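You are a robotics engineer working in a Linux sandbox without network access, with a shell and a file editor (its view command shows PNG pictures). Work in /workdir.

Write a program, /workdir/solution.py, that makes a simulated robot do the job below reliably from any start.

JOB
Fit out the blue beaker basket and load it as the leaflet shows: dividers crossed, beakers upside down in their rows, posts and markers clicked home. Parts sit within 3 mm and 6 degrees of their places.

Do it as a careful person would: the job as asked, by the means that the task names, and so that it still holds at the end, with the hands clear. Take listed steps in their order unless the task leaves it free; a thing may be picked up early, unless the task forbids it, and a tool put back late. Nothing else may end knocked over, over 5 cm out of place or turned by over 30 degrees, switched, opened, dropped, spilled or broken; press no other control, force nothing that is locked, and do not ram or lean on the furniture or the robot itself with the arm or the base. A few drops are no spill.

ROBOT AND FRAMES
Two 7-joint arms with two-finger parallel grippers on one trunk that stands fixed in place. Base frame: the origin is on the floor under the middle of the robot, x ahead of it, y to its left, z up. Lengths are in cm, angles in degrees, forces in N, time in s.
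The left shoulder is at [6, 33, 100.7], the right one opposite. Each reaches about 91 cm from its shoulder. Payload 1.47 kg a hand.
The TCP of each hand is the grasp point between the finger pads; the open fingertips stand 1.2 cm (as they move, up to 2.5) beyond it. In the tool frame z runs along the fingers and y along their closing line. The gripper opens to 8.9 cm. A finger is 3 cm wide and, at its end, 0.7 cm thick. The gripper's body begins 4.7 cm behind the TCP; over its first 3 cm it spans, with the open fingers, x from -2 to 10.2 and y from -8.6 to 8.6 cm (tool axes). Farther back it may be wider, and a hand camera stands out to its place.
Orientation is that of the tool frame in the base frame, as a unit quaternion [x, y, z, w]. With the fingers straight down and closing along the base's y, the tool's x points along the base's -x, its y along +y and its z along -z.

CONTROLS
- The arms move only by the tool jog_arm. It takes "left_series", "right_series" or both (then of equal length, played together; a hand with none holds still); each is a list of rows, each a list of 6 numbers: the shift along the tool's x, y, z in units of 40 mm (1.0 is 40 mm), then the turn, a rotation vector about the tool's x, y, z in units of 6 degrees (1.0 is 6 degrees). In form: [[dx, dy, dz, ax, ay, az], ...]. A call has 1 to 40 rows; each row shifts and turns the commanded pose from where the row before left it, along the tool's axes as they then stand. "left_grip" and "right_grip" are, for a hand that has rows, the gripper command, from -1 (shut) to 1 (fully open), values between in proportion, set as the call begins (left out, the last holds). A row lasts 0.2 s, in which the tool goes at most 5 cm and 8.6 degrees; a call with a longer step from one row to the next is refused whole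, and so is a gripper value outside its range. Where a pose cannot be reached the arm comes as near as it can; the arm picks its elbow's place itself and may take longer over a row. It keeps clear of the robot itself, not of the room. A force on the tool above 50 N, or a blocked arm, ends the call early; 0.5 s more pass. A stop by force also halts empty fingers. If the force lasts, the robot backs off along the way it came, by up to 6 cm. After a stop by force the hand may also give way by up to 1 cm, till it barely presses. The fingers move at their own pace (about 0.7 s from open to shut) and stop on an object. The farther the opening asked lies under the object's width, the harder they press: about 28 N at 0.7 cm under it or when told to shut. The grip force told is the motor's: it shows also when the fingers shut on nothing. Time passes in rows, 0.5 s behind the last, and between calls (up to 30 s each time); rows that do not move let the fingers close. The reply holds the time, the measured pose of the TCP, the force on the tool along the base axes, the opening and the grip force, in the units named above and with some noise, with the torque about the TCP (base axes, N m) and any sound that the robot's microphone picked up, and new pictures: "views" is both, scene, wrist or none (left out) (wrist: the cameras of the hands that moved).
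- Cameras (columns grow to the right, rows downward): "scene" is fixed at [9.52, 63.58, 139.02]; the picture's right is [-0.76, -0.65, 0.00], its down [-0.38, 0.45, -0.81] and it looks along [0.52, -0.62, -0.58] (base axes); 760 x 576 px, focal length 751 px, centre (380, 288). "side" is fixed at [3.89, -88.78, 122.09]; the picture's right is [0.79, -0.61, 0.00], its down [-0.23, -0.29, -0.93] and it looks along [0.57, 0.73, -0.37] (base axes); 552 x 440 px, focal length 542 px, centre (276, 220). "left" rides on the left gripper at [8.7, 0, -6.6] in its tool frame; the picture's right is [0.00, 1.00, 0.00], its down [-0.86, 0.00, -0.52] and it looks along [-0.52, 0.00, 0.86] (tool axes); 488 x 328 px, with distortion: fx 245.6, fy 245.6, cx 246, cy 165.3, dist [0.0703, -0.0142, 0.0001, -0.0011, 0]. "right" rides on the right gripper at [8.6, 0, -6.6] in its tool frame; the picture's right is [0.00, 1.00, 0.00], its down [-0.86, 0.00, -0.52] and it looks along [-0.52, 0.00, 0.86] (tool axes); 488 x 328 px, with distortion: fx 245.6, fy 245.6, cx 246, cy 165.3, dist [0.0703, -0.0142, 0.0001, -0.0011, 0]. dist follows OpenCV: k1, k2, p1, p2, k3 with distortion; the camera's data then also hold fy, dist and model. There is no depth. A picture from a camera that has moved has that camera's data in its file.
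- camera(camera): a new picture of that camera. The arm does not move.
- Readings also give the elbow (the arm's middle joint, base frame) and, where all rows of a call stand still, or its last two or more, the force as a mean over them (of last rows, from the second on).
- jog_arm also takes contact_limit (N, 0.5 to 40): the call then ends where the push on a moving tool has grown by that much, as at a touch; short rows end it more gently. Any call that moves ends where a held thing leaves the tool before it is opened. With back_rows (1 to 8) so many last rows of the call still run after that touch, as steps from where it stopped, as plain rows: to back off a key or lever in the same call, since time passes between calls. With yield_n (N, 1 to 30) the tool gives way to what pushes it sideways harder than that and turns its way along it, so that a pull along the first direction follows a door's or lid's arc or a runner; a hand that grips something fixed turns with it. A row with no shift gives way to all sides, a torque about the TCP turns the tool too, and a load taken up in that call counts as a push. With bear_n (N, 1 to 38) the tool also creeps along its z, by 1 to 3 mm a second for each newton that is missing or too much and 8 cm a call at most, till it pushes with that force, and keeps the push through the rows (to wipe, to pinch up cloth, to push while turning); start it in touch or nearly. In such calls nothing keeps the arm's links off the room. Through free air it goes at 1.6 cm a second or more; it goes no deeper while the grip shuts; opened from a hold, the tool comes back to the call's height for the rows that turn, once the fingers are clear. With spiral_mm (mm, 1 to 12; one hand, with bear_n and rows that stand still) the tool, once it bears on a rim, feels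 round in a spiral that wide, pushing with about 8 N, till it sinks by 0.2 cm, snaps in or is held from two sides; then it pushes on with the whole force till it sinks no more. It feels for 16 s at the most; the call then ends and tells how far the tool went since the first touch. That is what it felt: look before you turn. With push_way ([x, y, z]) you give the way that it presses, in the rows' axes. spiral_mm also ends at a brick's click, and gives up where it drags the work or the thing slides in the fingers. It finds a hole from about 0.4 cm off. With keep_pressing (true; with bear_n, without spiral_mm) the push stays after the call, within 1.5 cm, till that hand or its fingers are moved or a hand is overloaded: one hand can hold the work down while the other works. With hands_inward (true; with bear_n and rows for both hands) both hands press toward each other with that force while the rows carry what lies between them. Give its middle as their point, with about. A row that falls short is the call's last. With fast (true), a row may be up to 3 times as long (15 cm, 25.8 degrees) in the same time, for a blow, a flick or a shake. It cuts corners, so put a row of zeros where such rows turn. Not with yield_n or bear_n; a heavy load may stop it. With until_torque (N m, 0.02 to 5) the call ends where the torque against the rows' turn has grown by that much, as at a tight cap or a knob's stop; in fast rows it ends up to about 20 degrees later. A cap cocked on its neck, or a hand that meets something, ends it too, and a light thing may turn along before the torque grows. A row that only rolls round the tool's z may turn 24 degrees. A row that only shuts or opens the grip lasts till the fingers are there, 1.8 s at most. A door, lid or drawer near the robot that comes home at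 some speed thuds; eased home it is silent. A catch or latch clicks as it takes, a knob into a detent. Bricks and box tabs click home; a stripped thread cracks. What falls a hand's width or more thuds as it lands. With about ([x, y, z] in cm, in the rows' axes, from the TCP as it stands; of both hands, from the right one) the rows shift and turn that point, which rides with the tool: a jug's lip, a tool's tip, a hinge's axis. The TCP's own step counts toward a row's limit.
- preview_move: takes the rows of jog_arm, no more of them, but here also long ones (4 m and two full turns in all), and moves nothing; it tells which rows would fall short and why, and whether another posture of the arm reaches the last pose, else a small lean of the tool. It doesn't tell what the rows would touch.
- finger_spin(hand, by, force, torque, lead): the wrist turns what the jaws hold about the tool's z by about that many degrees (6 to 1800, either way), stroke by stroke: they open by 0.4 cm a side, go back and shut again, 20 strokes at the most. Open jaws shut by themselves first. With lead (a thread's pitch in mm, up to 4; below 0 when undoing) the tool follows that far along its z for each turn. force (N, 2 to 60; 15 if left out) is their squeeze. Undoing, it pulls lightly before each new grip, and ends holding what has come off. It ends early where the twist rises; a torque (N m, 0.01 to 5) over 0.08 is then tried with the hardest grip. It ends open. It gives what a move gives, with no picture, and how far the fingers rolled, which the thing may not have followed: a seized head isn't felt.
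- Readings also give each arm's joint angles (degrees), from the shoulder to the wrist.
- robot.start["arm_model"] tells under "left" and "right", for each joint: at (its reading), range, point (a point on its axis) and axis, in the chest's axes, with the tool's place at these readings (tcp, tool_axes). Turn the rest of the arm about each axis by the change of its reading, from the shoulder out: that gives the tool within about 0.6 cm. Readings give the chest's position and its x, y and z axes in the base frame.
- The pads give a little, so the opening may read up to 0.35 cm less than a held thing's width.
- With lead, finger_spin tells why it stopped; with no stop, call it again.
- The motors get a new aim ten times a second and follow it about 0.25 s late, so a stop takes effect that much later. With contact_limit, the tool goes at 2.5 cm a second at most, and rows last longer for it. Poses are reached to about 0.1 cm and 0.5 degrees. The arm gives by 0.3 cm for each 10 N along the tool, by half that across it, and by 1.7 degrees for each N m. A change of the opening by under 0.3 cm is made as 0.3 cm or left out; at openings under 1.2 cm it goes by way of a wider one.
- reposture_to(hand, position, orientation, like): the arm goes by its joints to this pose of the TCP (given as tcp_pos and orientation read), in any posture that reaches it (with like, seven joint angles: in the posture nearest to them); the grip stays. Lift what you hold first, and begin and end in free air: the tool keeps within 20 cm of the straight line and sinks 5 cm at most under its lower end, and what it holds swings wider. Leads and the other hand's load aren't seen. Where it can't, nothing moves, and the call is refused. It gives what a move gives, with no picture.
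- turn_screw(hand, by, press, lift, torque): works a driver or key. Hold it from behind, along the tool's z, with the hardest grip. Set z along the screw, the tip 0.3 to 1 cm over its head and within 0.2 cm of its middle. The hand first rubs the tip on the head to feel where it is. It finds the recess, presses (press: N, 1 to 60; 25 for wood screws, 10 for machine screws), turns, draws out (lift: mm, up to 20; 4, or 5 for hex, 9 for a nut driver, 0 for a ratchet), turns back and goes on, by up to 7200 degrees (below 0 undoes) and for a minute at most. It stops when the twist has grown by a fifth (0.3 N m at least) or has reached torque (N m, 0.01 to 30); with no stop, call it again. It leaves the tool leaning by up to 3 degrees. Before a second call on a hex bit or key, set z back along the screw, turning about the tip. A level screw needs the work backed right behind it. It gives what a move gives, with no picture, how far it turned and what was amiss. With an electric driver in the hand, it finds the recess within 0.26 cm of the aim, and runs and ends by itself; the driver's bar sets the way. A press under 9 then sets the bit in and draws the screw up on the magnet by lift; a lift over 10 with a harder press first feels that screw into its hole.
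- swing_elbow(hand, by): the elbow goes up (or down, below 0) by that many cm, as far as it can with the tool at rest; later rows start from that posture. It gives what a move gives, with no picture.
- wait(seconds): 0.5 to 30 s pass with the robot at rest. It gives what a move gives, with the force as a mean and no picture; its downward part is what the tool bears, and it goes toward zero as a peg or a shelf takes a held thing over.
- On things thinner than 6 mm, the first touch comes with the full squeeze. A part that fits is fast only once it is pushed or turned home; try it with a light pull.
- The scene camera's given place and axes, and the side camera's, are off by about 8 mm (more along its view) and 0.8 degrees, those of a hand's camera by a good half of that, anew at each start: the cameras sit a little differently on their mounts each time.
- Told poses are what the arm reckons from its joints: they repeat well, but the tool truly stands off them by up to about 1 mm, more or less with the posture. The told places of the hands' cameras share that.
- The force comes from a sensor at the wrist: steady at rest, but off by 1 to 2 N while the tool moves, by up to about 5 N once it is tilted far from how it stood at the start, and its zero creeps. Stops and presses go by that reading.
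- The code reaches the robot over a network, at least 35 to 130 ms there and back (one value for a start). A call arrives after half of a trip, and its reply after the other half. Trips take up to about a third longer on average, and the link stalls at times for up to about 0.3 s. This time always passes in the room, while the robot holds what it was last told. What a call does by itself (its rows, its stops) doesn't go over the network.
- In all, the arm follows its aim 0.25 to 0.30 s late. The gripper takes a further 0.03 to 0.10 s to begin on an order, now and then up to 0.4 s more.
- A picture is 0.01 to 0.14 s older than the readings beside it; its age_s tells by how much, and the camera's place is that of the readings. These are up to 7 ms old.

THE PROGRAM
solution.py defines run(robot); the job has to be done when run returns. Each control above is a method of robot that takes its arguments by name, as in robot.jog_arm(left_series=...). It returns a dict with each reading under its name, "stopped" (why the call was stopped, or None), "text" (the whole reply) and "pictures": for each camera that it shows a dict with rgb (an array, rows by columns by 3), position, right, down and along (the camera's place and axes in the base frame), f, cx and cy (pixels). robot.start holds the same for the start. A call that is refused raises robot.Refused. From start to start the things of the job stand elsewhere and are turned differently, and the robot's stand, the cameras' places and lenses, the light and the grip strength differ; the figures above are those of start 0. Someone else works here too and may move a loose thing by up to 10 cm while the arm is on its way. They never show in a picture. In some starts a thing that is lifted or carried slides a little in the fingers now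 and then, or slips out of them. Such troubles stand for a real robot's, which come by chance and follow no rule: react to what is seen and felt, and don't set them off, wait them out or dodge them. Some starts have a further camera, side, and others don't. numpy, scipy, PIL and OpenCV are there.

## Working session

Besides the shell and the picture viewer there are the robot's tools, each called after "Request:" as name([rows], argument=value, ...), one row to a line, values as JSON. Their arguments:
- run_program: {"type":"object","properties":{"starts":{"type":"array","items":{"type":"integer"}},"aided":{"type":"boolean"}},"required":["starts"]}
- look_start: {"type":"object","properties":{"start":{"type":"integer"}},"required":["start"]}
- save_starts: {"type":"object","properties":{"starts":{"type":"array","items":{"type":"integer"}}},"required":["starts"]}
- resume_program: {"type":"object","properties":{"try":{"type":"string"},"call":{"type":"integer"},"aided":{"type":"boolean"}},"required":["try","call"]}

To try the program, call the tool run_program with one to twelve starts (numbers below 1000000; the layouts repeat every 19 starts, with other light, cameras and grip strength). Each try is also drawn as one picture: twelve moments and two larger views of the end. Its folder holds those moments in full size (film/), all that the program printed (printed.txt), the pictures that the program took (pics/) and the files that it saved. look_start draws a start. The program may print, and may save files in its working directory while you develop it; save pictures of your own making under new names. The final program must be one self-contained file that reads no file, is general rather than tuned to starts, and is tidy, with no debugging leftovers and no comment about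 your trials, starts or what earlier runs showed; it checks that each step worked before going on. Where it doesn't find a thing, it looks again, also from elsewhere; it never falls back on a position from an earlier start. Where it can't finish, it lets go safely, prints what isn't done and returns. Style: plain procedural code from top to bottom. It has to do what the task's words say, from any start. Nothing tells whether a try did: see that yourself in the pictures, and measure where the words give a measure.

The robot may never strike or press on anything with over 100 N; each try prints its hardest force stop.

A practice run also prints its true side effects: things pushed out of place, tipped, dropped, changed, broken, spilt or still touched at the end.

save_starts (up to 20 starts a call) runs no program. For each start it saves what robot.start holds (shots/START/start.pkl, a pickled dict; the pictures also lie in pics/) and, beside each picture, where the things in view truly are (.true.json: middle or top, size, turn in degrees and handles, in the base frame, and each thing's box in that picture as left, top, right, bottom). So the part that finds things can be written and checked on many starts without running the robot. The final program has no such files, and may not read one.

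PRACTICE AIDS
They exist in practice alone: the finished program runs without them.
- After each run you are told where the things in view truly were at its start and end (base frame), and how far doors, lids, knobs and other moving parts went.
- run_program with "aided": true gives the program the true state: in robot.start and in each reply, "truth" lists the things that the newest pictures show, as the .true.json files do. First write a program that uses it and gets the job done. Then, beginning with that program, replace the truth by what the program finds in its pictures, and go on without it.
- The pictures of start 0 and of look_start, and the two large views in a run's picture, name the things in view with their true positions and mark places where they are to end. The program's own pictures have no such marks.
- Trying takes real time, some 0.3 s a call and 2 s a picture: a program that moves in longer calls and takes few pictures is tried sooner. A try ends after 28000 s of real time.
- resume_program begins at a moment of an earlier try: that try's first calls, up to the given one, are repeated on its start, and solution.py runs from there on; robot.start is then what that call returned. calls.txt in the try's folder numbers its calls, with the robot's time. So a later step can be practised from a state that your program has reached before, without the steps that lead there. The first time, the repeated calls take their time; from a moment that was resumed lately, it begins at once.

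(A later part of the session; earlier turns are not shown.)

```bash
cd /workdir; cat src/f_look.py
```

```text
# ---------------------------------------------------------------- looking about

# Views of a hand's camera: the point that it faces, told from the basket's middle, its distance, yaw and pitch.
BASKET_VIEWS = {"right": ((0, 0, 36, -25, -10), (0, 0, 28, -15, 15), (0, 0, 33, -130, -5)),
                "left": ((0, 0, 36, 0, -10), (0, 0, 28, 10, 15), (0, 0, 33, 110, -5))}
TABLE_VIEWS = {"left": ((-2, 28, 40, 95, -10), (-8, 24, 40, 25, -10), (8, 24, 36, 25, 0)),
               "right": ((-4, -33, 36, -100, -5), (-5, -34, 36, -35, 0))}
OVERVIEWS = {"right": ((0, 0, 38, -25, -10), (0, 0, 36, -130, -5)), "left": ((0, 0, 38, 10, -10), (0, 0, 36, 110, -5))}


def look_about(job, views, swing=0, above=TALLEST):
    """Take pictures from some views, keeping above anything unknown that may stand on the table."""
    pictures = []
    blanket = new_thing("blanket", shift(z=job["level"]), [box((0, 150), (-150, 150), (-9, above))])
    job["things"].append(blanket)
    for hand in views:
        park(job, other(hand))
        for x, y, distance, yaw, pitch in views[hand]:
            go_and_face(job, hand, job["centre"] + (x, y, 0), distance, yaw + swing, pitch)
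            pictures.append(snap(job, hand))
    job["things"] = without(job["things"], blanket)
    return pictures


def look_around(job, point, distance, swing=0, above=TALLEST):
    """Take pictures of a point on the table from several sides."""
    x, y = point[:2] - job["centre"][:2]
    near, far = HANDS if point[1] > 0 else HANDS[::-1]
    side = 1 if near == "left" else -1
    views = {far: [(x, y, distance, -30 * side, 0)] if abs(point[1]) < 25 else [],
             near: [(x, y, distance, yaw * side, pitch) for yaw, pitch in ((-70, 0), (25, -15), (115, 0))]}
    return look_about(job, views, swing, above)


def measure_basket(job, pictures, guess):
    """Calibrate the hand cameras on the basket. Gives its pose, or None if the pictures don't agree on one."""
    balance_colours(job, guess, pictures)
    for picture in pictures:
        develop(job, picture)
    if not all(seat_camera(job, hand, [p for p in pictures if p["camera"] == hand]) for hand in HANDS):
        return None
    sightings = []
    for picture in pictures:
        develop(job, picture)
        basket = new_thing("basket", guess)
        match = fit(basket, [picture], [], (1, 1, 1, 1, 1, 2), (6, 4, 3, 2, 2)) if sightings else 0
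        pose, match = (basket["pose"], match) if match > 0.75 else basket_in(picture, guess)
        if match > 0.7:
            sightings.append((picture, pose))
            guess = pose
    if len(sightings) < 5:
        return None
    pose, mismatch = calibrate(job, sightings)
    for picture in pictures:
        develop(job, picture)
    return pose if mismatch < 5 else None


def stands_upright(marker, pictures, things):
    """Whether the pictures bear out that a marker stands on its open end. If not, it needs a closer look."""
    trial, views = dict(marker), showing(marker, pictures, things, 30)
    if len(views) > 1:
        settle(trial, views, things)
    return len(views) > 1 and lean(trial["pose"]) < 6


def survey(job):
    """Find the basket, the scenery and the parts. Tells whether the basket was found."""
    pictures = [new_picture(job, camera, shot) for camera, shot in job["robot"].start["pictures"].items()]
    for attempt in range(4):
        guess = rough_basket(pictures)
        job["centre"], job["level"] = guess[:3, 3], guess[2, 3]
        table = shift(*job["centre"]) @ shift(-24, 44, 0)
        job["things"] = [new_thing("wall", table), new_thing("leaflet", table @ shift(25, -57, 0))]
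        if attempt == 0:
            park(job, "left", 50)
            park(job, "right", 300)
        pictures = look_about(job, BASKET_VIEWS, 15 * attempt)
        pose = measure_basket(job, pictures, guess)
        if pose is not None:
            job["basket"] = new_thing("basket", pose)
            job["centre"], job["level"] = pose[:3, 3].copy(), pose[2, 3]
            pictures += look_about(job, TABLE_VIEWS)
            job["things"] = [job["basket"]] + find_scenery(job["basket"], pictures)
            job["table"] = job["things"][1]
            for kind in PARTS:
                search_upright(job, kind, pictures, missing(job, kind), 0.3)
            groups = [[thing for thing in loose(job) if family(thing["kind"]) == name] for name in STANDS]
            job["things"] += [stand_under(group) for group in groups if len(group) > 1]
            for marker in [thing for thing in loose(job) if thing["kind"] in MARKERS]:
                if not stands_upright(marker, pictures, without(job["things"], marker)):
                    forget(job, marker)
            find_all_fallen(job, PARTS, pictures, 200)
            return True
        pictures = pictures[-2:] + [snap(job, "scene")]
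    return False


def loose(job, kind=None):
    """The known parts that aren't in their places yet."""
    fitted = [place["thing"] for place in job["places"]]
    return [thing for thing in without(job["things"], *fitted) if thing["kind"] in ((kind,) if kind else PARTS)]


def missing(job, kind):
    """How many parts of a kind have not been found."""
    return sum(place["kind"] == kind for place in job["places"]) - sum(thing["kind"] == kind for thing in job["things"])


def vacate(job, thing):
    for place in job["places"]:
        if place["thing"] is thing:
            place["thing"] = None


def forget(job, thing):
    vacate(job, thing)
    job["things"] = without(job["things"], thing)
    job["last seen"][thing["kind"]] = position(thing)


def goal_of(job, place):
    return job["basket"]["pose"] @ place["pose"]


def misplacement(job, thing, place):
    """How far a part's middle is from its place, and by how much it is turned out of it."""
    goal = goal_of(job, place)
    angles = [apart(goal[:3, 2], thing["pose"][:3, 2])]
    if thing["kind"] in DIVIDERS:
        angles.append(90 - abs(90 - apart(goal[:3, 0], thing["pose"][:3, 0])))
    return np.linalg.norm(position(thing) - apply(goal, middle(thing))), max(angles)


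def set_basket(job, pose):
    """The basket has a new pose, and so has all that is in it."""
    move = pose @ inverse(job["basket"]["pose"])
    for thing in [job["basket"]] + [place["thing"] for place in job["places"] if place["thing"] is not None]:
        thing["pose"] = move @ thing["pose"]


def follow_basket(job, pictures):
    """Bring the basket's pose up to date from some pictures. Tells whether they show it about where it was."""
    others = without(job["things"], job["basket"])
    basket = dict(job["basket"])
    match = fit(basket, pictures, others, (0.5, 0.5, 0, 0, 0, 1), (6, 4, 2, 2))
    rim = quality(new_thing("basket", basket["pose"], basket["shape"][GRID_BARS:]), pictures, others)
    if match + rim < 0.8 or rim < 0.4:
        return False
    set_basket(job, basket["pose"])
    return True


def find_basket_again(job, pictures):
    """Look for the basket within a hand's length of where it was. Tells whether it was found."""
    if not follow_basket(job, pictures):
        pose = best_pose(BASKET_BLOCK, around(job["basket"]["pose"], 14, 1.0, range(-40, 41, 5)), pictures, [], 0.9)
        model = new_thing("basket", pose)
        poses = around(pose, 2.5, 0.25, range(-4, 5, 2))
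        tries = [new_thing("basket", pose) for pose in peaks(poses, evidence(model, poses, pictures, [], 0.2), 0.9, 6)]
        marks = [fit(basket, pictures, [], (1, 1, 0, 0, 0, 2), (4, 3, 2, 2)) for basket in tries]
        if marks:
            set_basket(job, tries[np.argmax(marks)]["pose"])
    return follow_basket(job, pictures)


def check_known(job, pictures):
    """Measure anew the parts that a knock can move, and forget those that are no longer where they were.
    A divider's long edges don't tell whether it has slid along them, so that is tried too."""
    movable = loose(job) + [place["thing"] for place in job["places"] if place["thing"] and place["kind"] in BEAKERS]
    for thing in movable:
        others, tries = without(job["things"], thing), [dict(thing)]
        if len(showing(thing, pictures, others, 12)) > 1:
            if thing["kind"] in DIVIDERS:
                slid = thing["pose"] @ nudge([(x, 0, 0, 0, 0, 0) for x in np.arange(-8, 8.1, 0.25)])
                tries.append({**thing, "pose": best_pose(thing, slid, pictures, others, 0.3)})
            spread = (0.4, 0.4, 0.03, 0, 0, 1.0) if "fallen" not in thing else (0.3, 0.3, 0.2, 2, 2, 2)
            marks = [fit(trial, pictures, others, spread, (6, 4, 2, 2)) * body_likeness(trial, pictures, others) - doubt
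                     for trial, doubt in zip(tries, (0, 0.15))]
            if max(marks) < 0.3:
                forget(job, thing)
            else:
                thing["pose"] = tries[np.argmax(marks)]["pose"]


def check_beakers(job):
    """A beaker fills a place if it stands well within the limits there. Once the work has gone on to the posts,
    it keeps the place unless it has left them."""
    gone_on = any(place["tries"] for place in job["places"] if place["kind"] == "post")
    for place in job["places"]:
        if place["kind"] in BEAKERS:
            limit = 0.3 if gone_on and place["thing"] else 0.2 if place["tries"] < 3 else 0.26
            place["thing"] = next((thing for thing in job["things"] if thing["kind"] == place["kind"]
                                   and np.all(np.less(misplacement(job, thing, place), (limit, 4)))), None)


def find_fallen(job, kind, pictures, radius):
    """Search some pictures for a fallen part, and make sure of it from close by. Tells whether it was found."""
    tried = []
    for mark, thing in search_fallen(job, kind, pictures, job["last seen"].get(kind, job["centre"]), radius):
        spot = position(thing)
        if mark > 0.15 and len(tried) < 2 and all(np.linalg.norm(spot - earlier) > 6 for earlier in tried):
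            tried.append(spot)
            top = apply(thing["pose"], part_skin(kind))[:, 2].max() - job["level"]
            distance = {"divider": 30, "marker": 17}.get(family(kind), 23) + spot[2] - job["level"]
            close = look_around(job, spot, distance, 45, top + 1)
            views = close + showing(thing, pictures, job["things"], 12)[:3]
            size = HEIGHT[kind] + (10 if kind in DIVIDERS else 2)
            for mark, found in search_fallen(job, kind, views, spot, size)[:1]:
                if mark > 0.37:
                    settle(found, close, job["things"])
                    rest_on_table(job, found, close)
                    standing = kind not in DIVIDERS and lean(found["pose"]) < 6
                    found["pose"] = shift(*position(found) - middle(found)) if standing else found["pose"]
                    job["things"].append({**found, "fallen": True})
                    return True
    return False


def find_all_fallen(job, kinds, pictures, radius):
    for kind in kinds:
        while missing(job, kind) and find_fallen(job, kind, pictures, radius):
            pass


def look_again(job, near, swing=0):
    """Things aren't where they were: look for them near a point, and then all over the table. What was lost first
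    is looked for first, since it may lie on top of other parts."""
    kinds = sorted(PARTS, key=lambda kind: not missing(job, kind))
    pictures = look_about(job, OVERVIEWS, swing, 16)
    find_basket_again(job, pictures)
    pictures = look_around(job, near, 36, swing, 16) + pictures
    for radius in (22, 200):
        if radius > 100:
            pictures += look_about(job, TABLE_VIEWS, swing, 16)
        check_known(job, pictures)
        for kind in PARTS:
            if missing(job, kind) and kind not in MARKERS:
                for thing in search_upright(job, kind, pictures, missing(job, kind), 0.5, 3):
                    settle(thing, pictures, without(job["things"], thing))
        find_all_fallen(job, kinds, pictures, radius)
        if not any(missing(job, kind) for kind in PARTS):
            break
    check_beakers(job)
```

```bash
cd /workdir; cat src/g_work.py
```

```text
# ---------------------------------------------------------------- taking and placing

def holds(job, hand):
    """Whether the fingers are as far apart as the held part is wide."""
    width = job["held"][hand]["grip"]["width"]
    return max(0.15, width - 0.65) < opening(job, hand) < width + 0.9


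def close_on(job, hand, thing, grip):
    """Shut the fingers on a part, which centres itself between them. Tells whether they hold it."""
    miss = as_step(inverse(tool(job, hand)) @ thing["pose"] @ grip["pose"])
    set_fingers(job, hand, 0)
    thing["in hand"], thing["grip"] = nudge(miss * (1, 0, 1, 0, 1, 0)) @ inverse(grip["pose"]), grip
    job["held"][hand] = thing
    return holds(job, hand)


def let_go(job, hand):
    """Open the fingers and draw them back."""
    thing, job["held"][hand] = job["held"][hand], None
    set_fingers(job, hand, thing["grip"]["open"])
    glide(job, hand, [backed(job["aim"][hand], 4.5)], 1.2)


def deepest(job, thing, grip):
    """The tool's pose for a grip on a fallen part: a little deeper, or else short of an edge beside it that the
    fingers would clamp too."""
    tools = [backed(thing["pose"] @ grip["pose"], back) for back in np.arange(-0.15, 0.5, 0.05)]
    wide, shut = (clearances(tools, points, without(job["things"], thing)) for points in shutting(grip))
    return next(itertools.compress(tools, shut > np.minimum(wide - 0.05, 0.08)), tools[-1])


def straighten(divider):
    """A divider that seems to lean a little is to be gripped straight: canted, it would jam in the rack and lift it."""
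    cant = np.degrees(np.arctan2(divider["pose"][2, 1], divider["pose"][2, 2]))
    if abs(cant) < 6:
        divider["pose"] = divider["pose"] @ shift(*middle(divider)) @ turn("x", -cant) @ shift(*-middle(divider))


def take(job, plan):
    """Check that a part is where it was seen, grip it and lift it. Tells what went wrong, or None."""
    hand, thing, grip = plan["hand"], plan["thing"], plan["grip"]
    fallen = "fallen" in thing
    thing["pose"] = thing["came from"] = plan["start"]
    vacate(job, thing)
    watched = thing["kind"] in DIVIDERS and hand == "right" and not fallen
    if not watched:
        park(job, other(hand))
    set_fingers(job, hand, grip["open"])
    job["failed"][hand].append(thing["pose"] @ grip["pose"])
    trouble = travel(job, hand, backed(thing["pose"] @ grip["pose"], APPROACH))
    if trouble or not in_reach(job, hand, [thing["pose"] @ grip["pose"]]):
        return trouble or NO_WAY
    if watched:
        stand_by(job, "left", thing["kind"])
    before, picture = position(thing), snap(job, hand)
    spread = (0.3, 0.3, 0.06, 1.0, 1.0, 1.0) if fallen else (0.3, 0.3, 0, 0, 0, 1.0 if thing["kind"] in DIVIDERS else 0)
    if showing(thing, [picture], job["things"], 20):
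        match = fit(thing, [picture], job["things"], spread, (8, 5, 3, 2))
        if match < (0.25 if fallen else 0.4) or np.linalg.norm(position(thing) - before) > 0.6:
            return "not where it was seen"
    if thing["kind"] in DIVIDERS:
        straighten(thing)
    pose = deepest(job, thing, grip) if fallen else thing["pose"] @ grip["pose"]
    touched = glide(job, hand, [backed(pose, 4.0), pose], 0.4, contact_limit=4)
    if touched and np.linalg.norm(tool(job, hand)[:3, 3] - pose[:3, 3]) > (1.0 if fallen else 0.5):
        glide(job, hand, [backed(pose, APPROACH)], 1.2)
        return "the fingers met something"
    if not close_on(job, hand, thing, grip) or opening(job, hand) > 1.04 * grip["width"] + 0.06:
        let_go(job, hand)
        return "the fingers didn't close on it alone"
    glide(job, hand, [raised(job["aim"][hand], 3.0)], 0.6)
    if not holds(job, hand):
        return "lost"
    job["failed"][hand].pop()
    return None


def stand_by(job, hand, kind):
    """Bring a hand to where its camera sees both the basket and a part that hangs over it, a divider from its side."""
    yaw = 10 if kind == "white divider" else 50
    go_and_face(job, hand, job["basket"]["pose"][:3, 3] + (0, 0, 8), 38, -yaw if hand == "left" else yaw, 20)


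def measure_in_hand(job, hand, pictures):
    """Find how a part sits in the fingers, where it may have slid or swung, if the pictures show it well enough."""
    thing, frame = job["held"][hand], tool(job, hand) @ shift(z=1.2)
    frame = frame @ turn("y", np.degrees(np.arctan2(frame[2, 0], frame[2, 2])))
    loosely = (0.3, 0.03, 0.4, 0.3, 4.0 if "fallen" in thing else 1.5, 0.3)
    spread = loosely if "fallen" in thing or len(pictures) > 1 else (0.05, 0.03, 0.2, 0.3, 0.6, 0.3)
    others, tries = without(job["things"], thing), [dict(thing)]
    marks = [fit(tries[0], pictures, others, spread, (10, 6, 3, 2), frame)]
    if marks[0] < (0.62 if thing["kind"] in DIVIDERS else 0.5) and thing["kind"] not in MARKERS:
        slides = itertools.product(np.arange(-2, 2.1, 0.4), np.arange(-2, 3.7, 0.4), range(-45, 46, 3))
        poses = frame @ nudge([(x, 0, z, 0, angle, 0) for x, z, angle in slides]) @ inverse(frame) @ thing["pose"]
        tries.append({**thing, "pose": best_pose(thing, poses, pictures, others, 0.3)})
        marks.append(fit(tries[1], pictures, others, loosely, (6, 4, 3, 2), frame) - 0.2)
    if max(marks) > 0.25:
        thing["pose"] = tries[np.argmax(marks)]["pose"]
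        thing["in hand"] = inverse(tool(job, hand)) @ thing["pose"]


def overhang(marker, picture):
    """The share of a marker's colour that shows outside its outline, on a strip that runs down a picture through it."""
    centre = apply(inverse(picture["pose"]), position(marker))
    strip = apply(picture["pose"], 1.5 * (centre + [(x, y, 0) for x in (-0.4, 0, 0.4) for y in np.arange(-3, 3, 0.05)]))
    coloured = strip[likeness(marker["kind"], colours_at(picture, strip)) > 0.6]
    return (~hidden(coloured, {**picture, "own": []}, [marker])).sum() / (len(coloured) + 1)


def look_before_placing(job, hand, from_both):
    """Measure the basket and the part that hangs over it, with the other hand's camera too if need be.
    Tells what is wrong, or None."""
    thing, pictures = job["held"][hand], [snap(job, hand)]
    found = follow_basket(job, pictures)
    if from_both or not found:
        stand_by(job, other(hand), thing["kind"])
        side, basket = snap(job, other(hand)), dict(job["basket"])
        side["own"].append(hand_at(tool(job, hand), opening(job, hand)))
        pictures.append(side)
        if not found:
            found = find_basket_again(job, pictures)
        elif fit(basket, [side], without(job["things"], job["basket"]), [0.2] * 6) > 0.5:
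            side["pose"] = job["basket"]["pose"] @ inverse(basket["pose"]) @ side["pose"]
    if not (found and holds(job, hand)):
        return "lost" if found else "basket not found"
    measure_in_hand(job, hand, pictures)
    return ASKEW if thing["kind"] in MARKERS and overhang(thing, pictures[0]) > 0.12 else None


def carry(job, hand, pose):
    """Bring the held part to a pose. Tells what went wrong, or None."""
    goal = pose @ inverse(job["held"][hand]["in hand"])
    trouble = travel(job, hand, goal)
    if trouble == NO_WAY and strayed(job, hand):
        park(job, hand)
        trouble = travel(job, hand, goal)
    return trouble if holds(job, hand) else "lost"


def lead(job, hand, pose, step, limit):
    """Lead the held part straight to a pose, or until it touches. Tells why it stopped short, or None."""
    return glide(job, hand, [pose @ inverse(job["held"][hand]["in hand"])], step, contact_limit=limit)


def height_over(job, hand, goal):
    return job["held"][hand]["pose"][2, 3] - goal[2, 3]


def ease_off(job, hand):
    """Stop pressing down."""
    if np.linalg.norm(force(job, hand)) > 4:
        glide(job, hand, [tool(job, hand)], 0.5)


def seat_beaker(job, hand, goal, attempt):
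    """Stand a beaker on the basket's floor; do it over if the arm has come down a little to one side."""
    aim = goal
    for _ in range(3):
        if lead(job, hand, raised(aim, 0.8), 0.5, 4) or not lead(job, hand, raised(aim, -0.7), 0.2, 3):
            break
        miss = position(job["held"][hand])[:2] - goal[:2, 3]
        if np.linalg.norm(miss) < 0.09:
            break
        aim = shift(*-0.7 * miss) @ aim
    return height_over(job, hand, goal) < 0.6


def seat_divider(job, hand, goal, attempt):
    """A white divider has square corners and little play: one corner goes into its groove first and up to the wall."""
    rim, play = WALL_TOP - FLOOR, 0.45 if attempt % 3 else 0.2
    goal = goal @ shift(0, (0, 0, 0.12, -0.12)[attempt % 4])
    if job["held"][hand]["kind"] == "white divider":
        way = np.sign(goal[1, 0] * (goal[0, 3] - job["basket"]["pose"][0, 3]))
        corner = shift(12.03 * way)
        tilt = corner @ turn("y", 3 * way) @ inverse(corner)
        for rise in (rim + 0.8, rim - 0.7):
            if lead(job, hand, goal @ shift(-play * way, 0, rise) @ tilt, 0.4, 4):
                return False
        lead(job, hand, goal @ shift(play * way, 0, rim - 0.7) @ tilt, 0.1, 4)
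        goal = goal @ shift((play - 0.1) * way)
        if lead(job, hand, raised(goal, rim - 0.7), 0.15, 4):
            return False
    if not lead(job, hand, raised(goal, 0.8), 0.3, 7):
        lead(job, hand, raised(goal, -0.5), 0.15, 5)
    return height_over(job, hand, goal) < 0.35


def click_home(job, hand, goal, attempt):
    """Set a post into its socket or a marker onto its stud, feeling for it if need be, and push until it snaps.
    The hand gives way sideways, so as not to drag the basket along."""
    job["heard"], entered = "", 1.8 if job["held"][hand]["kind"] == "post" else 0.9
    lead(job, hand, raised(goal, 0.3), 0.25, 10)
    if height_over(job, hand, goal) > entered and attempt > 1:
        jog(job, hand, [[0.0] * 6] * 3, bear_n=10, spiral_mm=4, push_way=(-tool(job, hand)[2, :3]).tolist())
        job["aim"][hand] = tool(job, hand)
    for _ in range(7):
        going_in = holds(job, hand) and -0.5 < height_over(job, hand, goal) < entered
        if "snap" in job["heard"] or not going_in or force(job, hand)[2] > 28:
            break
        if glide(job, hand, [shift(*0.035 * force(job, hand)[:2], -0.45) @ job["aim"][hand]], 0.15):
            break
    return "snap" in job["heard"]


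def press_home(job, hand, thing):
    """Where the grip is too weak for the snap, let go and, if the part stays standing, push on its top with the
    lowest edge of the shut fingers. Tells whether it snapped."""
    park(job, other(hand))
    let_go(job, hand)
    if fit(thing, [snap(job, hand)], job["things"], (0.1, 0.1, 0.4, 0, 0, 0)) < 0.4:
        return False
    aim = job["aim"][hand]
    edge = apply(aim, (np.clip(-6 * aim[2, 0], -1.2, 1.2), 0, fingertips(0)))
    touching = shift(*(apply(thing["pose"], (0, 0, HEIGHT[thing["kind"]])) - edge)) @ aim
    if not glide(job, hand, [raised(touching, 1.5)], 0.8, contact_limit=4):
        set_fingers(job, hand, 0)
        glide(job, hand, [raised(touching, -2.5)], 0.2, contact_limit=30)
    glide(job, hand, [raised(job["aim"][hand], 4.0)], 1.2)
    return "snap" in job["heard"]


def put(job, hand, place, twist):
    """Take the held part to its place, turned on its axis by `twist`, and seat it. Tells what went wrong, or None."""
    thing = job["held"][hand]
    seat = {"divider": seat_divider, "beaker": seat_beaker}.get(family(thing["kind"]), click_home)
    hover, trouble = HOVER[family(thing["kind"])], None
    for attempt in range(6):
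        above = raised(goal_of(job, place) @ twist, hover)
        if trouble == "not seated":
            glide(job, hand, [above @ inverse(thing["in hand"])], 0.8)
        trouble = carry(job, hand, above)
        if trouble == NO_WAY:
            job["failed"][hand].append(goal_of(job, place) @ twist @ inverse(thing["in hand"]))
        trouble = trouble or look_before_placing(job, hand, thing["kind"] in DIVIDERS or attempt > 1)
        if trouble:
            return trouble
        goal = goal_of(job, place) @ twist
        points = hand_skin(thing["grip"]["width"])
        if clearances([goal @ inverse(thing["in hand"])], points, without(job["things"], thing))[0] < -0.3:
            return ASKEW
        if np.linalg.norm(position(thing)[:2] - goal[:2, 3]) > 1.0 or lean(thing["pose"]) > 6:
            continue
        if attempt:
            park(job, other(hand))
        lead(job, hand, raised(goal, hover - 0.7), 0.4, 4)
        seated = seat(job, hand, goal, attempt)
        sliding = force(job, hand)[2] > 4 and height_over(job, hand, goal) < (0.3 if attempt > 1 else -0.5)
        ease_off(job, hand)
        if not holds(job, hand):
            return "lost"
        if seated:
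            let_go(job, hand)
            return finish(job, hand, thing, place)
        if sliding and seat is click_home:
            thing["pose"], thing["in hand"] = goal, inverse(tool(job, hand)) @ goal
            return finish(job, hand, thing, place) if press_home(job, hand, thing) else "no click"
        trouble = "not seated"
    return trouble or "basket keeps moving"


def finish(job, hand, thing, place):
    """Enter a seated part as being in its place; a beaker only if a picture shows it well within the limits there."""
    thing.pop("fallen", None)
    if thing["kind"] not in BEAKERS:
        thing["pose"], place["thing"] = goal_of(job, place), thing
        return None
    picture = snap(job, hand)
    follow_basket(job, [picture])
    thing["pose"] = shift(*position(thing)[:2], goal_of(job, place)[2, 3])
    if fit(thing, [picture], job["things"], (0.3, 0.3, 0, 0, 0, 0), (6, 4, 2, 2)) < 0.35:
        return "not standing in its cell"
    check_beakers(job)
    return None


def set_down(job, hand, pose):
    """Lower the held part at a pose until it touches, and let it go. Tells what went wrong, or None."""
    thing = job["held"][hand]
    trouble = carry(job, hand, raised(pose, 3.0))
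    if trouble:
        return trouble
    measure_in_hand(job, hand, [snap(job, hand)])
    lead(job, hand, raised(pose, -1.0), 0.2, 3)
    let_go(job, hand)
    if lean(pose) > 1 or np.linalg.norm(thing["pose"][:3, 3] - pose[:3, 3]) > 0.7:
        return "laid down"
    thing["pose"] = shift(*position(thing)[:2], pose[2, 3])
    thing.pop("fallen", None)
    return None


def give_up_hold(job, hand):
    """Free a hand after trouble: put what it holds back where it came from, or else down where it is."""
    thing = job["held"][hand]
    if holds(job, hand):
        park(job, other(hand))
        glide(job, hand, [raised(job["aim"][hand], 3.0)], 0.8)
        back = raised(thing["came from"], 3.0)
        if np.isinf(tilt_cost(back @ inverse(thing["in hand"]))):
            back = shift(*(apply(back, middle(thing)) - position(thing))[:2]) @ thing["pose"]
        carry(job, hand, back)
    if holds(job, hand):
        drop = apply(thing["pose"], part_skin(thing["kind"]))[:, 2].min() - job["level"]
        lead(job, hand, raised(thing["pose"], -drop - 0.5), 0.3, 3)
    let_go(job, hand)


def hand_over(job, giver, finishing):
    """Pass the held part to the other hand. Tells what went wrong, or None."""
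    taker, thing = other(giver), job["held"][giver]
    held = inverse(thing["in hand"])
    passes = (plan_pass(job, giver, thing, held, thing["grip"]["open"], finishing, twice) for twice in (False, True))
    passed = next(filter(None, passes), None)
    if passed is None:
        return "no way to pass it on"
    grip = passed[1]
    set_fingers(job, taker, grip["open"])
    trouble = "no place to meet"
    for pose in itertools.islice(meetings(job, thing, {giver: held, taker: grip["pose"]}), 0, 40, 8):
        park(job, taker)
        trouble = carry(job, giver, pose) or travel(job, taker, pose @ grip["pose"] @ shift(z=-APPROACH - 1))
        if trouble in (None, "lost"):
            break
    if trouble:
        return trouble
    pictures = [snap(job, hand) for hand in HANDS]
    for picture, hand in zip(pictures, HANDS[::-1]):
        picture["own"].append(hand_at(tool(job, hand), opening(job, hand)))
    if not holds(job, giver):
        return "lost"
    measure_in_hand(job, giver, pictures)
    pose = thing["pose"] @ grip["pose"]
    touched = glide(job, taker, [pose @ shift(z=-5), pose], 0.5, contact_limit=4)
    if touched or not close_on(job, taker, dict(thing), grip):
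        job["held"][taker] = None
        set_fingers(job, taker, grip["open"])
        glide(job, taker, [pose @ shift(z=-APPROACH)], 1.2)
        return "the other hand missed it"
    job["held"][giver] = None
    set_fingers(job, giver, thing["grip"]["open"])
    thing.update(job["held"][taker])
    job["held"][taker] = thing
    glide(job, giver, [job["aim"][giver] @ shift(z=-APPROACH)], 1.2)
    park(job, giver)
    return None if holds(job, taker) else "lost"


def relay(job, plan, place):
    """Pick a part up, pass it between the hands until one can place it, and do so. Tells what went wrong, or None."""
    hand, thing = plan["hand"], plan["thing"]
    trouble = take(job, plan)
    for _ in range(3):
        trouble = trouble or hand_over(job, hand, plan["finishing"])
        if trouble:
            return trouble
        hand, goal = other(hand), goal_of(job, place)
        ends, costs, _ = stances(job, hand, thing, [goal], thing["grip"], without(job["things"], thing))
        if thing["grip"]["placing"] and len(ends):
            return put(job, hand, place, inverse(goal) @ ends[costs.argmin()])
    return "no grip to place it with"


def move(job, plan):
    return take(job, plan) or set_down(job, plan["hand"], plan["end"])


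def shove(job, plan):
    """Push a part along with the shut fingers, and lift them away. Tells how it went."""
    hand, start, end = plan["hand"], plan["path"][0], plan["path"][-1]
    park(job, other(hand))
    set_fingers(job, hand, 0)
    trouble = travel(job, hand, raised(start, APPROACH))
    if trouble:
        return trouble
    if not glide(job, hand, [start], 0.4, contact_limit=4):
        glide(job, hand, [end], 0.3, contact_limit=6)
    glide(job, hand, [start, raised(start, APPROACH)], 0.8)
    return "pushed along to free its end"


def in_the_way(job, place):
    """The loose parts that take up room in a place or over it."""
    points = apply(goal_of(job, place), part_skin(place["kind"]))
    points = np.concatenate([points + (0, 0, rise) for rise in (0, 3, 6)])
    return [thing for thing in loose(job) if gaps(points, [thing]).min() < 0.3]


def neighbours(job, thing):
    """The beakers and loose markers that stand close around a part, the nearest first."""
    movable = [near for near in without(job["things"], thing) if near["kind"] in BEAKERS]
    movable += [near for near in without(loose(job), thing) if near["kind"] in MARKERS]
    distances = [gaps(apply(thing["pose"], part_skin(thing["kind"])), [near], 6.0).min() for near in movable]
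    return [movable[k] for k in np.argsort(distances) if distances[k] < 5]


def hemmed_in(job):
    """A way to move a marker aside that the hands could no longer get at once the basket is loaded, or None."""
    later = without(job["things"], *[thing for thing in loose(job) if thing["kind"] not in MARKERS])
    later += [new_thing(place["kind"], goal_of(job, place)) for place in job["places"] if place["kind"] not in MARKERS]
    for place in job["places"]:
        for marker in loose(job, place["kind"]) if place["kind"] in MARKERS else ():
            direct = plan_move(job, [marker], [goal_of(job, place)], later)
            if not direct or direct["cost"] > 6:
                plan = plan_aside(job, marker, goal_of(job, place), later)
                if plan:
                    return plan
    return None


def work_on(job, place):
    """One step toward filling a place. Gives the part that it dealt with, and what went wrong or None."""
    job["stances"] = {}
    blockers, choices, goal = in_the_way(job, place), loose(job, place["kind"]), goal_of(job, place)
    plan = hemmed_in(job) if place is job["places"][0] and place["tries"] < 4 else None
    if plan:
        return plan["thing"], move(job, plan)
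    for blocker in blockers:
        if blocker["kind"] != place["kind"] or len(blockers) > 1:
            plan = plan_aside(job, blocker) or plan_laying(job, blocker)
            if plan:
                return blocker, move(job, plan)
    fallen = [thing for thing in choices if "fallen" in thing]
    first = fallen[:1] if place["tries"] < 5 else without(choices, *fallen)
    choices = [thing for thing in blockers if thing["kind"] == place["kind"]][:1] or first or fallen[:1] or choices
    if not choices:
        place["tries"] += 2
        return None, "not found"
    plan = plan_move(job, choices, [goal], job["things"], ("right",)) if place["kind"] in DIVIDERS else None
    plan = plan or plan_move(job, choices, [goal], job["things"])
    if plan and (plan["cost"] < 7 or "fallen" not in plan["thing"]):
        return plan["thing"], take(job, plan) or put(job, plan["hand"], place, inverse(goal) @ plan["end"])
    return rescue(job, choices[0], place, plan)


def rescue(job, thing, place, direct):
    """One step for a part that no hand can well take straight to its place. Gives the same as work_on."""
    goal, laying = goal_of(job, place), plan_laying(job, thing)
    in_gap = laying and laying["grip"]["open"] < laying["grip"]["width"] + 1
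    plan = plan_aside(job, thing, goal) or (laying if in_gap else None)
    if plan:
        return thing, move(job, plan)
    plan = plan_relay(job, thing, goal) if thing["kind"] not in MARKERS else None
    if plan:
        return thing, relay(job, plan, place)
    if direct:
        return thing, take(job, direct) or put(job, direct["hand"], place, inverse(goal) @ direct["end"])
    plan = plan_shove(job, thing) if thing["kind"] in DIVIDERS else None
    if plan:
        return thing, shove(job, plan)
    clearing = (plan_aside(job, neighbour, away_from=[thing]) for neighbour in neighbours(job, thing))
    plan = laying or next(filter(None, clearing), None)
    if plan:
        return plan["thing"], move(job, plan)
    place["tries"] += 2
    return thing, "out of reach"


def recover(job, thing, place):
    """After trouble with a part: free the hands, and find out how things stand."""
    for hand in HANDS:
        if job["held"][hand] is not None:
            give_up_hold(job, hand)
    if thing is not None:
        forget(job, thing)
    look_again(job, job["last seen"].get((thing or place)["kind"], job["centre"]), 20 * (place["tries"] % 3))


def fill_places(job):
    """Work on the first open place until it is filled or has been tried too often, and so on."""
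    while True:
        place = next((place for place in job["places"] if place["thing"] is None and place["tries"] < MOST_TRIES), None)
        if place is None:
            return
        while place["thing"] is None and place["tries"] < MOST_TRIES:
            place["tries"] += 1
            try:
                thing, trouble = work_on(job, place)
            except job["robot"].Refused as refusal:
                thing, trouble = None, str(refusal)
            if trouble:
                print(f"{place['kind']}: {trouble}")
            if trouble and (trouble != NO_WAY or any(job["held"].values())):
                recover(job, thing, place)


def run(robot):
    job = {"robot": robot, "readings": dict(robot.start), "heard": "", "balance": {}, "things": [], "places": places(),
           "held": dict.fromkeys(HANDS), "failed": {hand: [] for hand in HANDS}, "last seen": {},
           "chance": np.random.default_rng(0)}
    job["aim"] = {hand: tool(job, hand) for hand in HANDS}
    job["mount"] = {hand: inverse(tool(job, hand)) @ told_pose(robot.start["pictures"][hand]) for hand in HANDS}
    job["shoulder"] = {hand: np.add(robot.start["chest position"], robot.start["arm_model"][hand]["point"][1])
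                       for hand in HANDS}
    if survey(job):
        for _ in range(3):
            fill_places(job)
            pictures = look_about(job, OVERVIEWS)
            follow_basket(job, pictures)
            check_known(job, pictures)
            check_beakers(job)
            if all(place["thing"] is not None or place["tries"] >= MOST_TRIES for place in job["places"]):
                break
    for hand in HANDS:
        park(job, hand)
    undone = [place["kind"] for place in job["places"] if place["thing"] is None]
    print("Not done: " + ", ".join(undone) if undone else "The basket is fitted out and loaded.")
```

```bash
cd /workdir; cat src/c_see.py; cat dev/off2.py; cat dev/y11.py; cat dev/y13.py
```

```text
# ---------------------------------------------------------------- pictures

# Pictures are balanced so that the table has this colour. A kind's colours are a box in the space of
# log(red / green), log(blue / green) and log(brightness).
TABLE_RGB = (150.0, 170.0, 155.0)
COLOURS = {
    "basket": ((-1.0, 0.25, 3.0), (-0.2, 0.9, 5.2)),
    "red beaker": ((0.42, -0.25, 3.3), (2.0, 0.15, 5.2)),
    "white beaker": ((-0.06, -0.12, 4.8), (0.12, 0.03, 6.0)),
    "steel beaker": ((-0.2, -0.12, 3.7), (0.3, 0.25, 5.5)),
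    "white divider": ((-0.05, -0.45, 4.25), (0.14, 0.03, 6.0)),
    "yellow divider": ((0.07, -2.2, 3.8), (0.24, -0.55, 5.4)),
    "post": ((-0.1, -0.1, 3.0), (0.08, 0.1, 4.3)),
    "orange marker": ((0.33, -1.2, 3.0), (0.75, -0.33, 5.3)),
    "green marker": ((-1.3, -0.8, 2.7), (-0.38, -0.26, 5.1)),
    "table": ((-0.22, -0.16, 4.3), (-0.09, -0.03, 5.6)),
    "fingers": ((-0.15, -0.15, 2.3), (0.15, 0.15, 4.1)),
    "leaflet": ((-0.05, -0.2, 4.8), (0.15, 0.02, 6.0)),
    "rack": ((-0.07, -0.03, 4.4), (0.0, 0.03, 5.3)),
    "holder": ((-0.07, -0.03, 4.4), (0.0, 0.03, 5.3)),
    "tray": ((0.1, -0.18, 3.4), (0.2, -0.08, 4.5)),
}
FINEST = 13.0
SCENERY = ("table", "wall", "blanket")


def told_pose(shot):
    pose = shift(*shot["position"])
    pose[:3, :3] = Rotation.from_matrix(np.array([shot["right"], shot["down"], shot["along"]]).T).as_matrix()
    return pose


def new_picture(job, camera, shot):
    picture = {"camera": camera, "raw": cv2.GaussianBlur(shot["rgb"].astype(np.float32), (0, 0), 0.6),
               "focal": np.array([shot["f"], shot.get("fy", shot["f"])]), "centre": np.array([shot["cx"], shot["cy"]]),
               "dist": shot.get("dist", np.zeros(5)), "pose": told_pose(shot), "own": []}
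    if camera in HANDS:
        picture["tool"] = tool(job, camera)
        picture["own"] = [new_thing("fingers", picture["tool"], finger_shape(round(opening(job, camera), 1)))]
    develop(job, picture)
    return picture


def develop(job, picture):
    """Apply what is known of a picture's camera: its colour balance and its place on the hand."""
    picture["rgb"] = picture["raw"] * np.float32(job["balance"].get(picture["camera"], 1.0))
    if "tool" in picture:
        picture["pose"] = picture["tool"] @ job["mount"][picture["camera"]]


def snap(job, camera):
    reply = note(job, job["robot"].camera(camera=camera))
    return new_picture(job, camera, reply["pictures"][camera])


def flatten(points):
    """Points in a camera's frame, projected onto the plane at distance 1."""
    return points[..., :2] / np.where(points[..., 2:] > 1, points[..., 2:], 1e-3)


def colours(picture, flat, image="rgb"):
    """The colours at some projected points; NaN outside the picture."""
    k1, k2, p1, p2, k3 = picture["dist"]
    x, y = np.clip(flat.reshape(-1, 2), -1.3, 1.3).T
    r = x * x + y * y
    swell = 1 + r * (k1 + r * (k2 + r * k3))
    bent = np.c_[x * swell + 2 * p1 * x * y + p2 * (r + 2 * x * x), y * swell + p1 * (r + 2 * y * y) + 2 * p2 * x * y]
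    pixels = np.zeros((len(x) // 1000 + 1, 1000, 2), np.float32)
    pixels.reshape(-1, 2)[:len(x)] = bent * picture["focal"] + picture["centre"]
    found = cv2.remap(picture[image], pixels, None, cv2.INTER_LINEAR, borderValue=(np.nan,) * 3)
    return found.reshape(-1, 3)[:len(x)].reshape(flat.shape[:-1] + (3,))


def colours_at(picture, points, image="rgb"):
    return colours(picture, flatten(apply(inverse(picture["pose"]), points)), image)


def tint(rgb):
    red, green, blue = np.moveaxis(np.log(rgb + 10), -1, 0)
    return np.stack([red - green, blue - green, np.log(rgb.mean(-1) + 10)], -1)


def likeness(kind, rgb):
    """From 0 to 1, how well some colours suit a kind of thing."""
    low, high = COLOURS[kind]
    tints = tint(rgb)
    excess = np.maximum(np.maximum(low - tints, tints - high), 0) / (0.07, 0.07, 0.2)
    return np.nan_to_num(1 / (1 + (excess ** 2).sum(-1)))


def contrast(first, second):
    """From 0 to 1, how clearly two colours differ; a change of hue counts for more than a shadow."""
    step = (((tint(first) - tint(second)) * (2.0, 2.0, 1.0)) ** 2).sum(-1)
    return np.nan_to_num(step / (step + 0.04))


def hidden(points, picture, things, owners=None):
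    """Which points are covered by the camera's own fingers or by things. A solid doesn't cover what it owns."""
    covered = np.zeros(len(points), bool)
    eye = picture["pose"][:3, 3]
    for thing in things + picture["own"]:
        if thing["kind"] in SCENERY:
            continue
        margin = 0.15 if any(thing is own for own in picture["own"]) else 0.08
        to_local = inverse(thing["pose"])
        local, local_eye = apply(to_local, points), apply(to_local, eye)
        sight = unit(local - local_eye)
        for part in thing["shape"]:
            to_centre = (part["low"] + part["high"]) / 2 - local_eye
            radius = np.linalg.norm(part["high"] - part["low"]) / 2 + margin
            near = ~covered & (to_centre @ to_centre - (sight @ to_centre) ** 2 < radius ** 2)
            near = np.flatnonzero(near if owners is None else near & (owners != id(part)))
            if len(near):
                at_point = local[near] @ part["planes"][:, :3].T + part["planes"][:, 3] - margin
                at_eye = part["planes"][:, :3] @ local_eye + part["planes"][:, 3] - margin
                crossing = at_point / (at_point - at_eye + 1e-12)
                enters = np.where(at_point > 0, np.where(at_eye > 0, np.inf, crossing), 0).max(1)
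                leaves = np.where((at_point <= 0) & (at_eye > 0), crossing, 1).min(1)
                covered[near] = enters < leaves
    return covered


def silhouettes(edges, eyes):
    """Which edge samples lie on a solid's outline from which eye, and the outward normal there."""
    point, _, first, second = np.moveaxis(edges, 1, 0)
    facing_first = eyes @ first.T - (point * first).sum(1)
    facing_second = eyes @ second.T - (point * second).sum(1)
    eye, sample = np.nonzero(facing_first * facing_second < 0)
    outward = (np.abs(facing_second[eye, sample, None]) * first[sample]
               + np.abs(facing_first[eye, sample, None]) * second[sample])
    return eye, sample, unit(outward)


def outline(thing, picture, things):
    """The visible samples of a thing's outline: points, tangents and outward normals, in the base frame."""
    edges = np.concatenate([part["edges"] for part in thing["shape"]])
    owners = np.concatenate([np.full(len(part["edges"]), id(part)) for part in thing["shape"]])
    _, sample, outward = silhouettes(edges, apply(inverse(thing["pose"]), picture["pose"][:3, 3])[None])
    points = apply(thing["pose"], edges[sample, 0])
    seen = np.isfinite(colours_at(picture, points)[:, 0])
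    seen[seen] = ~hidden(points[seen], picture, without(things, thing))
    seen[seen] = ~hidden(points[seen], {**picture, "own": []}, [thing], owners[sample][seen])
    axes = thing["pose"][:3, :3].T
    return points[seen], edges[sample[seen], 1] @ axes, outward[seen] @ axes


def measure(thing, picture, things, reach):
    """Find the edge near each sample of a thing's outline. Gives the samples' points, their outward normals scaled
    to pixels per cm, how many pixels outward the edge lies, and how good an edge it is. Near things are read
    in coarser pixels, FINEST to a cm."""
    points, tangents, outward = outline(thing, picture, things)
    local = apply(inverse(picture["pose"]), points)
    flat, focal = flatten(local), np.minimum(picture["focal"][0], FINEST * local[:, 2])
    normal = (outward @ picture["pose"][:3, :3])[:, :2]
    scale = focal / (local[:, 2] * np.linalg.norm(normal, axis=1))
    along = flatten(local + 0.1 * tangents @ picture["pose"][:3, :3]) - flat
    steps = np.arange(-reach - 2, reach + 2.1, 0.5)
    line = flat[:, None] + (unit(normal) / focal[:, None])[:, None] * steps[:, None]
    profile = np.mean([colours(picture, line + k * along[:, None]) for k in (-1, 0, 1)], 0)
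    slope = np.nan_to_num(np.linalg.norm(profile[:, 4:] - profile[:, :-4], axis=2))
    before, peak, after = slope[:, 1:-3], slope[:, 2:-2], slope[:, 3:-1]
    inner, outer = profile[:, :-8], profile[:, 8:]
    steepest = (peak > before) & (peak >= after)
    good = steepest * likeness(thing["kind"], inner) * contrast(inner, outer) * peak / (peak + 5)
    offsets = steps[4:-4] + 0.25 * (after - before) / np.maximum(2 * peak - before - after, 1e-6)
    best = np.arange(len(points)), (good / (1 + (steps[4:-4] / reach) ** 2 * 3)).argmax(1)
    return points, outward * scale[:, None], np.clip(offsets[best], -reach, reach), good[best]


def solve(rows, offsets, weights, spread, drift, width):
    """A robust least-squares step for some parameters, each held to its first value by its spread."""
    free = spread > 0
    rows, stiffness = rows[:, free], 1 / spread[free] ** 2
    step = np.zeros(free.sum())
    for _ in range(6):
        trust = weights / (1 + ((offsets - rows @ step) / width) ** 2) ** 2
        step = np.linalg.solve((rows.T * trust) @ rows + np.diag(stiffness),
                               (rows.T * trust) @ offsets - stiffness * drift[free])
    whole = np.zeros(len(spread))
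    whole[free] = step
    return whole


def leverage(frame, points, normals):
    """How the outline's offsets change with a shift and a turn (in degrees) along a frame's axes."""
    normals = normals @ frame[:3, :3]
    return np.c_[normals, np.radians(np.cross(apply(inverse(frame), points), normals))]


def fit(thing, pictures, things, spread, reaches=(5, 3, 2, 2), frame=None):
    """Move a thing until its outline lies on the pictures' edges. `spread` tells how far it may be expected to shift
    and turn along the axes of `frame` (the base's axes at its middle, if left out). Gives the quality of the match."""
    frame = shift(*apply(thing["pose"], middle(thing))) if frame is None else frame
    first, drift = thing["pose"], np.zeros(6)
    for reach in reaches:
        points, normals, offsets, good = map(np.concatenate, zip(*[measure(thing, p, things, reach) for p in pictures]))
        drift += solve(leverage(frame, points, normals), offsets, good, np.array(spread, float), drift, 0.45 * reach)
        thing["pose"] = frame @ nudge(drift) @ inverse(frame) @ first
    return quality(thing, pictures, things)


def quality(thing, pictures, things):
    """The share of a thing's visible outline that lies on a good edge."""
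    _, _, offsets, good = map(np.concatenate, zip(*[measure(thing, p, things, 2) for p in pictures]))
    return float((np.minimum(good / 0.5, 1) / (1 + (offsets / 1.2) ** 4)).sum() / (len(good) + 8))


def evidence(thing, poses, pictures, things, probe):
    """For each of many poses, how well the pictures show the thing there: its colour `probe` cm inside
    the outline, and another colour as far outside."""
    edges = np.concatenate([part["edges"] for part in thing["shape"]])
    edges = edges[np.random.default_rng(0).permutation(len(edges))[:300]]
    total, views = np.zeros(len(poses)), np.zeros(len(poses))
    centres = poses[:, :3, :3] @ middle(thing) + poses[:, :3, 3]
    for picture in pictures:
        seen = np.isfinite(colours_at(picture, centres)[:, 0])
        seen[seen] = ~hidden(centres[seen], picture, things)
        seen = np.flatnonzero(seen)
        for chunk in np.array_split(seen, len(seen) // 3000 + 1) if len(seen) else ():
            local = inverse(picture["pose"]) @ poses[chunk]
            eye, sample, outward = silhouettes(edges, -np.einsum("nij,ni->nj", local[:, :3, :3], local[:, :3, 3]))
            sparse = sample < len(edges) * 40 * len(chunk) / len(sample)
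            eye, sample, outward = eye[sparse], sample[sparse], outward[sparse]
            sides = (np.einsum("nij,nj->ni", local[eye, :3, :3], edges[sample, 0] + k * outward) + local[eye, :3, 3]
                     for k in (-probe, probe))
            inner, outer = (colours(picture, flatten(side)) for side in sides)
            value = likeness(thing["kind"], inner) * contrast(inner, outer)
            counts = np.maximum(np.bincount(eye, None, len(chunk)), 1)
            total[chunk] += np.bincount(eye, value, len(chunk)) / counts
            views[chunk] += np.bincount(eye, np.isfinite(inner[:, 0]), len(chunk)) / counts
    return total / (views + 0.5)


def around(pose, half, step, turns=(0,), rises=(0,)):
    """Poses on a level grid about a pose, each turned about the vertical and raised in several ways."""
    line = np.arange(-round(half / step), round(half / step) + 1) * step
    shifts = np.array(list(itertools.product(line, line, rises)))
    poses = np.tile([turn("z", angle) @ pose for angle in turns], (len(shifts), 1, 1, 1))
    poses[:, :, :3, 3] = (pose[:3, 3] + shifts)[:, None]
    return poses.reshape(-1, 4, 4)


def peaks(poses, scores, apart, count):
    """The best few of some poses, no two of them closer than `apart`."""
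    scores, found = scores.copy(), []
    while len(found) < count and len(scores) and scores.max() > 0:
        found.append(poses[scores.argmax()])
        scores[np.linalg.norm(poses[:, :3, 3] - found[-1][:3, 3], axis=1) < apart] = 0
    return found


def best_pose(thing, poses, pictures, things, probe):
    return poses[evidence(thing, poses, pictures, things, probe).argmax()]
exec(open('dev/off.py').read())
def runlog(run):
    return pickle.load(open(glob.glob('/workdir/runs/%s*'%run)[0]+'/log.pkl','rb'))
def restore(L,i):
    """job and picture as at snap i"""
    s,l,sn=L; e=sn[i]
    job={'readings':dict(s),'held':{h:None for h in HANDS},'balance':e['balance'],'mount':e['mount'],'heard':'','places':places(),'failed':{h:[] for h in HANDS},'stances':{},'last seen':{},'chance':np.random.default_rng(0)}
    for n,k,r in l[:e['n']]: job['readings'].update(r)
    job['shoulder']={h:np.array(s["chest position"]) + s["arm_model"][h]["point"][1] for h in HANDS}
    job['aim']={h:tool(job,h) for h in HANDS}
    job['things']=[]
    for kind,pose,held,placed,*views in e['things']:
        t=new_thing(kind,pose); job['things'].append(t)
        if views and views[0] is not None: t['fallen']=True
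        if kind=='basket': job['basket']=t; job['level']=pose[2,3]; job['centre']=pose[:3,3]
        if kind=='table': job['table']=t
        if placed: min([p for p in job['places'] if p['kind']==kind],key=lambda p:np.linalg.norm(goal_of(job,p)[:3,3]-pose[:3,3]))['thing']=t
        if held:
            h=min(HANDS,key=lambda h:np.linalg.norm(tool(job,h)[:3,3]-pose[:3,3])); job['held'][h]=t; t['in hand']=inverse(tool(job,h))@pose
    return job,picture_at(L,i,job)
def picture_at(L,i,job):
    e=L[2][i]; p=dict(e['picture']); p['raw']=p['raw'].astype(np.float32)
    p['own']=[new_thing('fingers',p['tool'],finger_shape(round(e['width'][p['camera']],1)))] if 'tool' in p else []
    develop(job,p); p['truth']=e['truth']; return p
def at_call(L,n): return next(i for i,e in enumerate(L[2]) if e['n']>=n)
def stats(t,truth):
    k={'post':'stacking post'}.get(t['kind'],t['kind']); m=apply(t['pose'],(0,0,HEIGHT[t['kind']]/2))
    c=[x for x in truth if x['name']==k]
    if not c: return ''
    x=min(c,key=lambda x:np.linalg.norm(m-x['centre'])); return 'err %s lean %.0f/%s'%(m-x['centre'],lean(t['pose']),x['tilt'])
exec(open('dev/off2.py').read())
import re
seen = set(); allq = []
for d in sorted(glob.glob('runs/0[234]*'), reverse=True):
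    st = d.split('start')[1]
    if st in seen or not os.path.exists(d + '/trace.txt'): continue
    tr = open(d + '/trace.txt').read()
    if 'pics survey [6, 7, 8, 9, 10]' not in tr: continue
    try: L = runlog(d[5:])
    except Exception: continue
    if len(L[2]) < 12 or not L[2][10]['truth']: continue
    seen.add(st)
    job, _ = restore(L, 11); truth = L[2][10]['truth'] + L[2][9]['truth']
    pics = [picture_at(L, i, job) for i in range(11)]
    out = []
    for t in [t for t in job['things'] if t['kind'] in DIVIDERS]:
        x = min([x for x in truth if x['name'] == t['kind']], key=lambda x: np.linalg.norm(position(t) - x['centre']))
        e = apply(inverse(t['pose']), np.array(x['centre'])); dy = (heading(t['pose']) - x['yaw'] + 90) % 180 - 90
        q = quality(t, pics, without(job['things'], t)); allq.append((q, abs(e[0]), abs(e[1]), abs(dy)))
        if abs(e[0]) > 0.4 or abs(e[1]) > 0.25 or abs(dy) > 1.5: out.append('%s q %.2f along %.2f side %.2f yaw %.1f' % (t['kind'], q, e[0], e[1], dy))
    if out: print(d, out, flush=True)
    if len(sys.argv) > 1: exec(open(sys.argv[1]).read())
print(len(seen), np.percentile(allq, [0, 5, 50, 95, 100], axis=0))
exec(open('dev/off2.py').read())
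seen = set(); allq = []
for d in sorted(glob.glob('runs/0[234]*'), reverse=True):
    st = d.split('start')[1]
    if st in seen or not os.path.exists(d + '/trace.txt'): continue
    tr = open(d + '/trace.txt').read()
    if 'pics survey [6, 7, 8, 9, 10]' not in tr: continue
    try: L = runlog(d[5:])
    except Exception: continue
    if len(L[2]) < 12 or not L[2][10]['truth']: continue
    seen.add(st)
    job, _ = restore(L, 11); truth = sum([L[2][i]['truth'] for i in (6, 7, 8)], [])
    for t in [t for t in job['things'] if t['kind'] in BEAKERS + ('post',)]:
        c = [x for x in truth if x['name'] == t['kind'].replace('post', 'stacking post')]
        e = min(np.linalg.norm(position(t) - x['centre']) for x in c)
        if t['kind'] == 'post' and e > 3: continue
        allq.append(e)
        if e > 0.3: print(d, t['kind'], round(e, 2))
    n = {k: missing(job, k) for k in PARTS if missing(job, k)}
    if n: print(d, 'missing', n)
print(len(seen), np.percentile(allq, [50, 95, 99, 100]))
```

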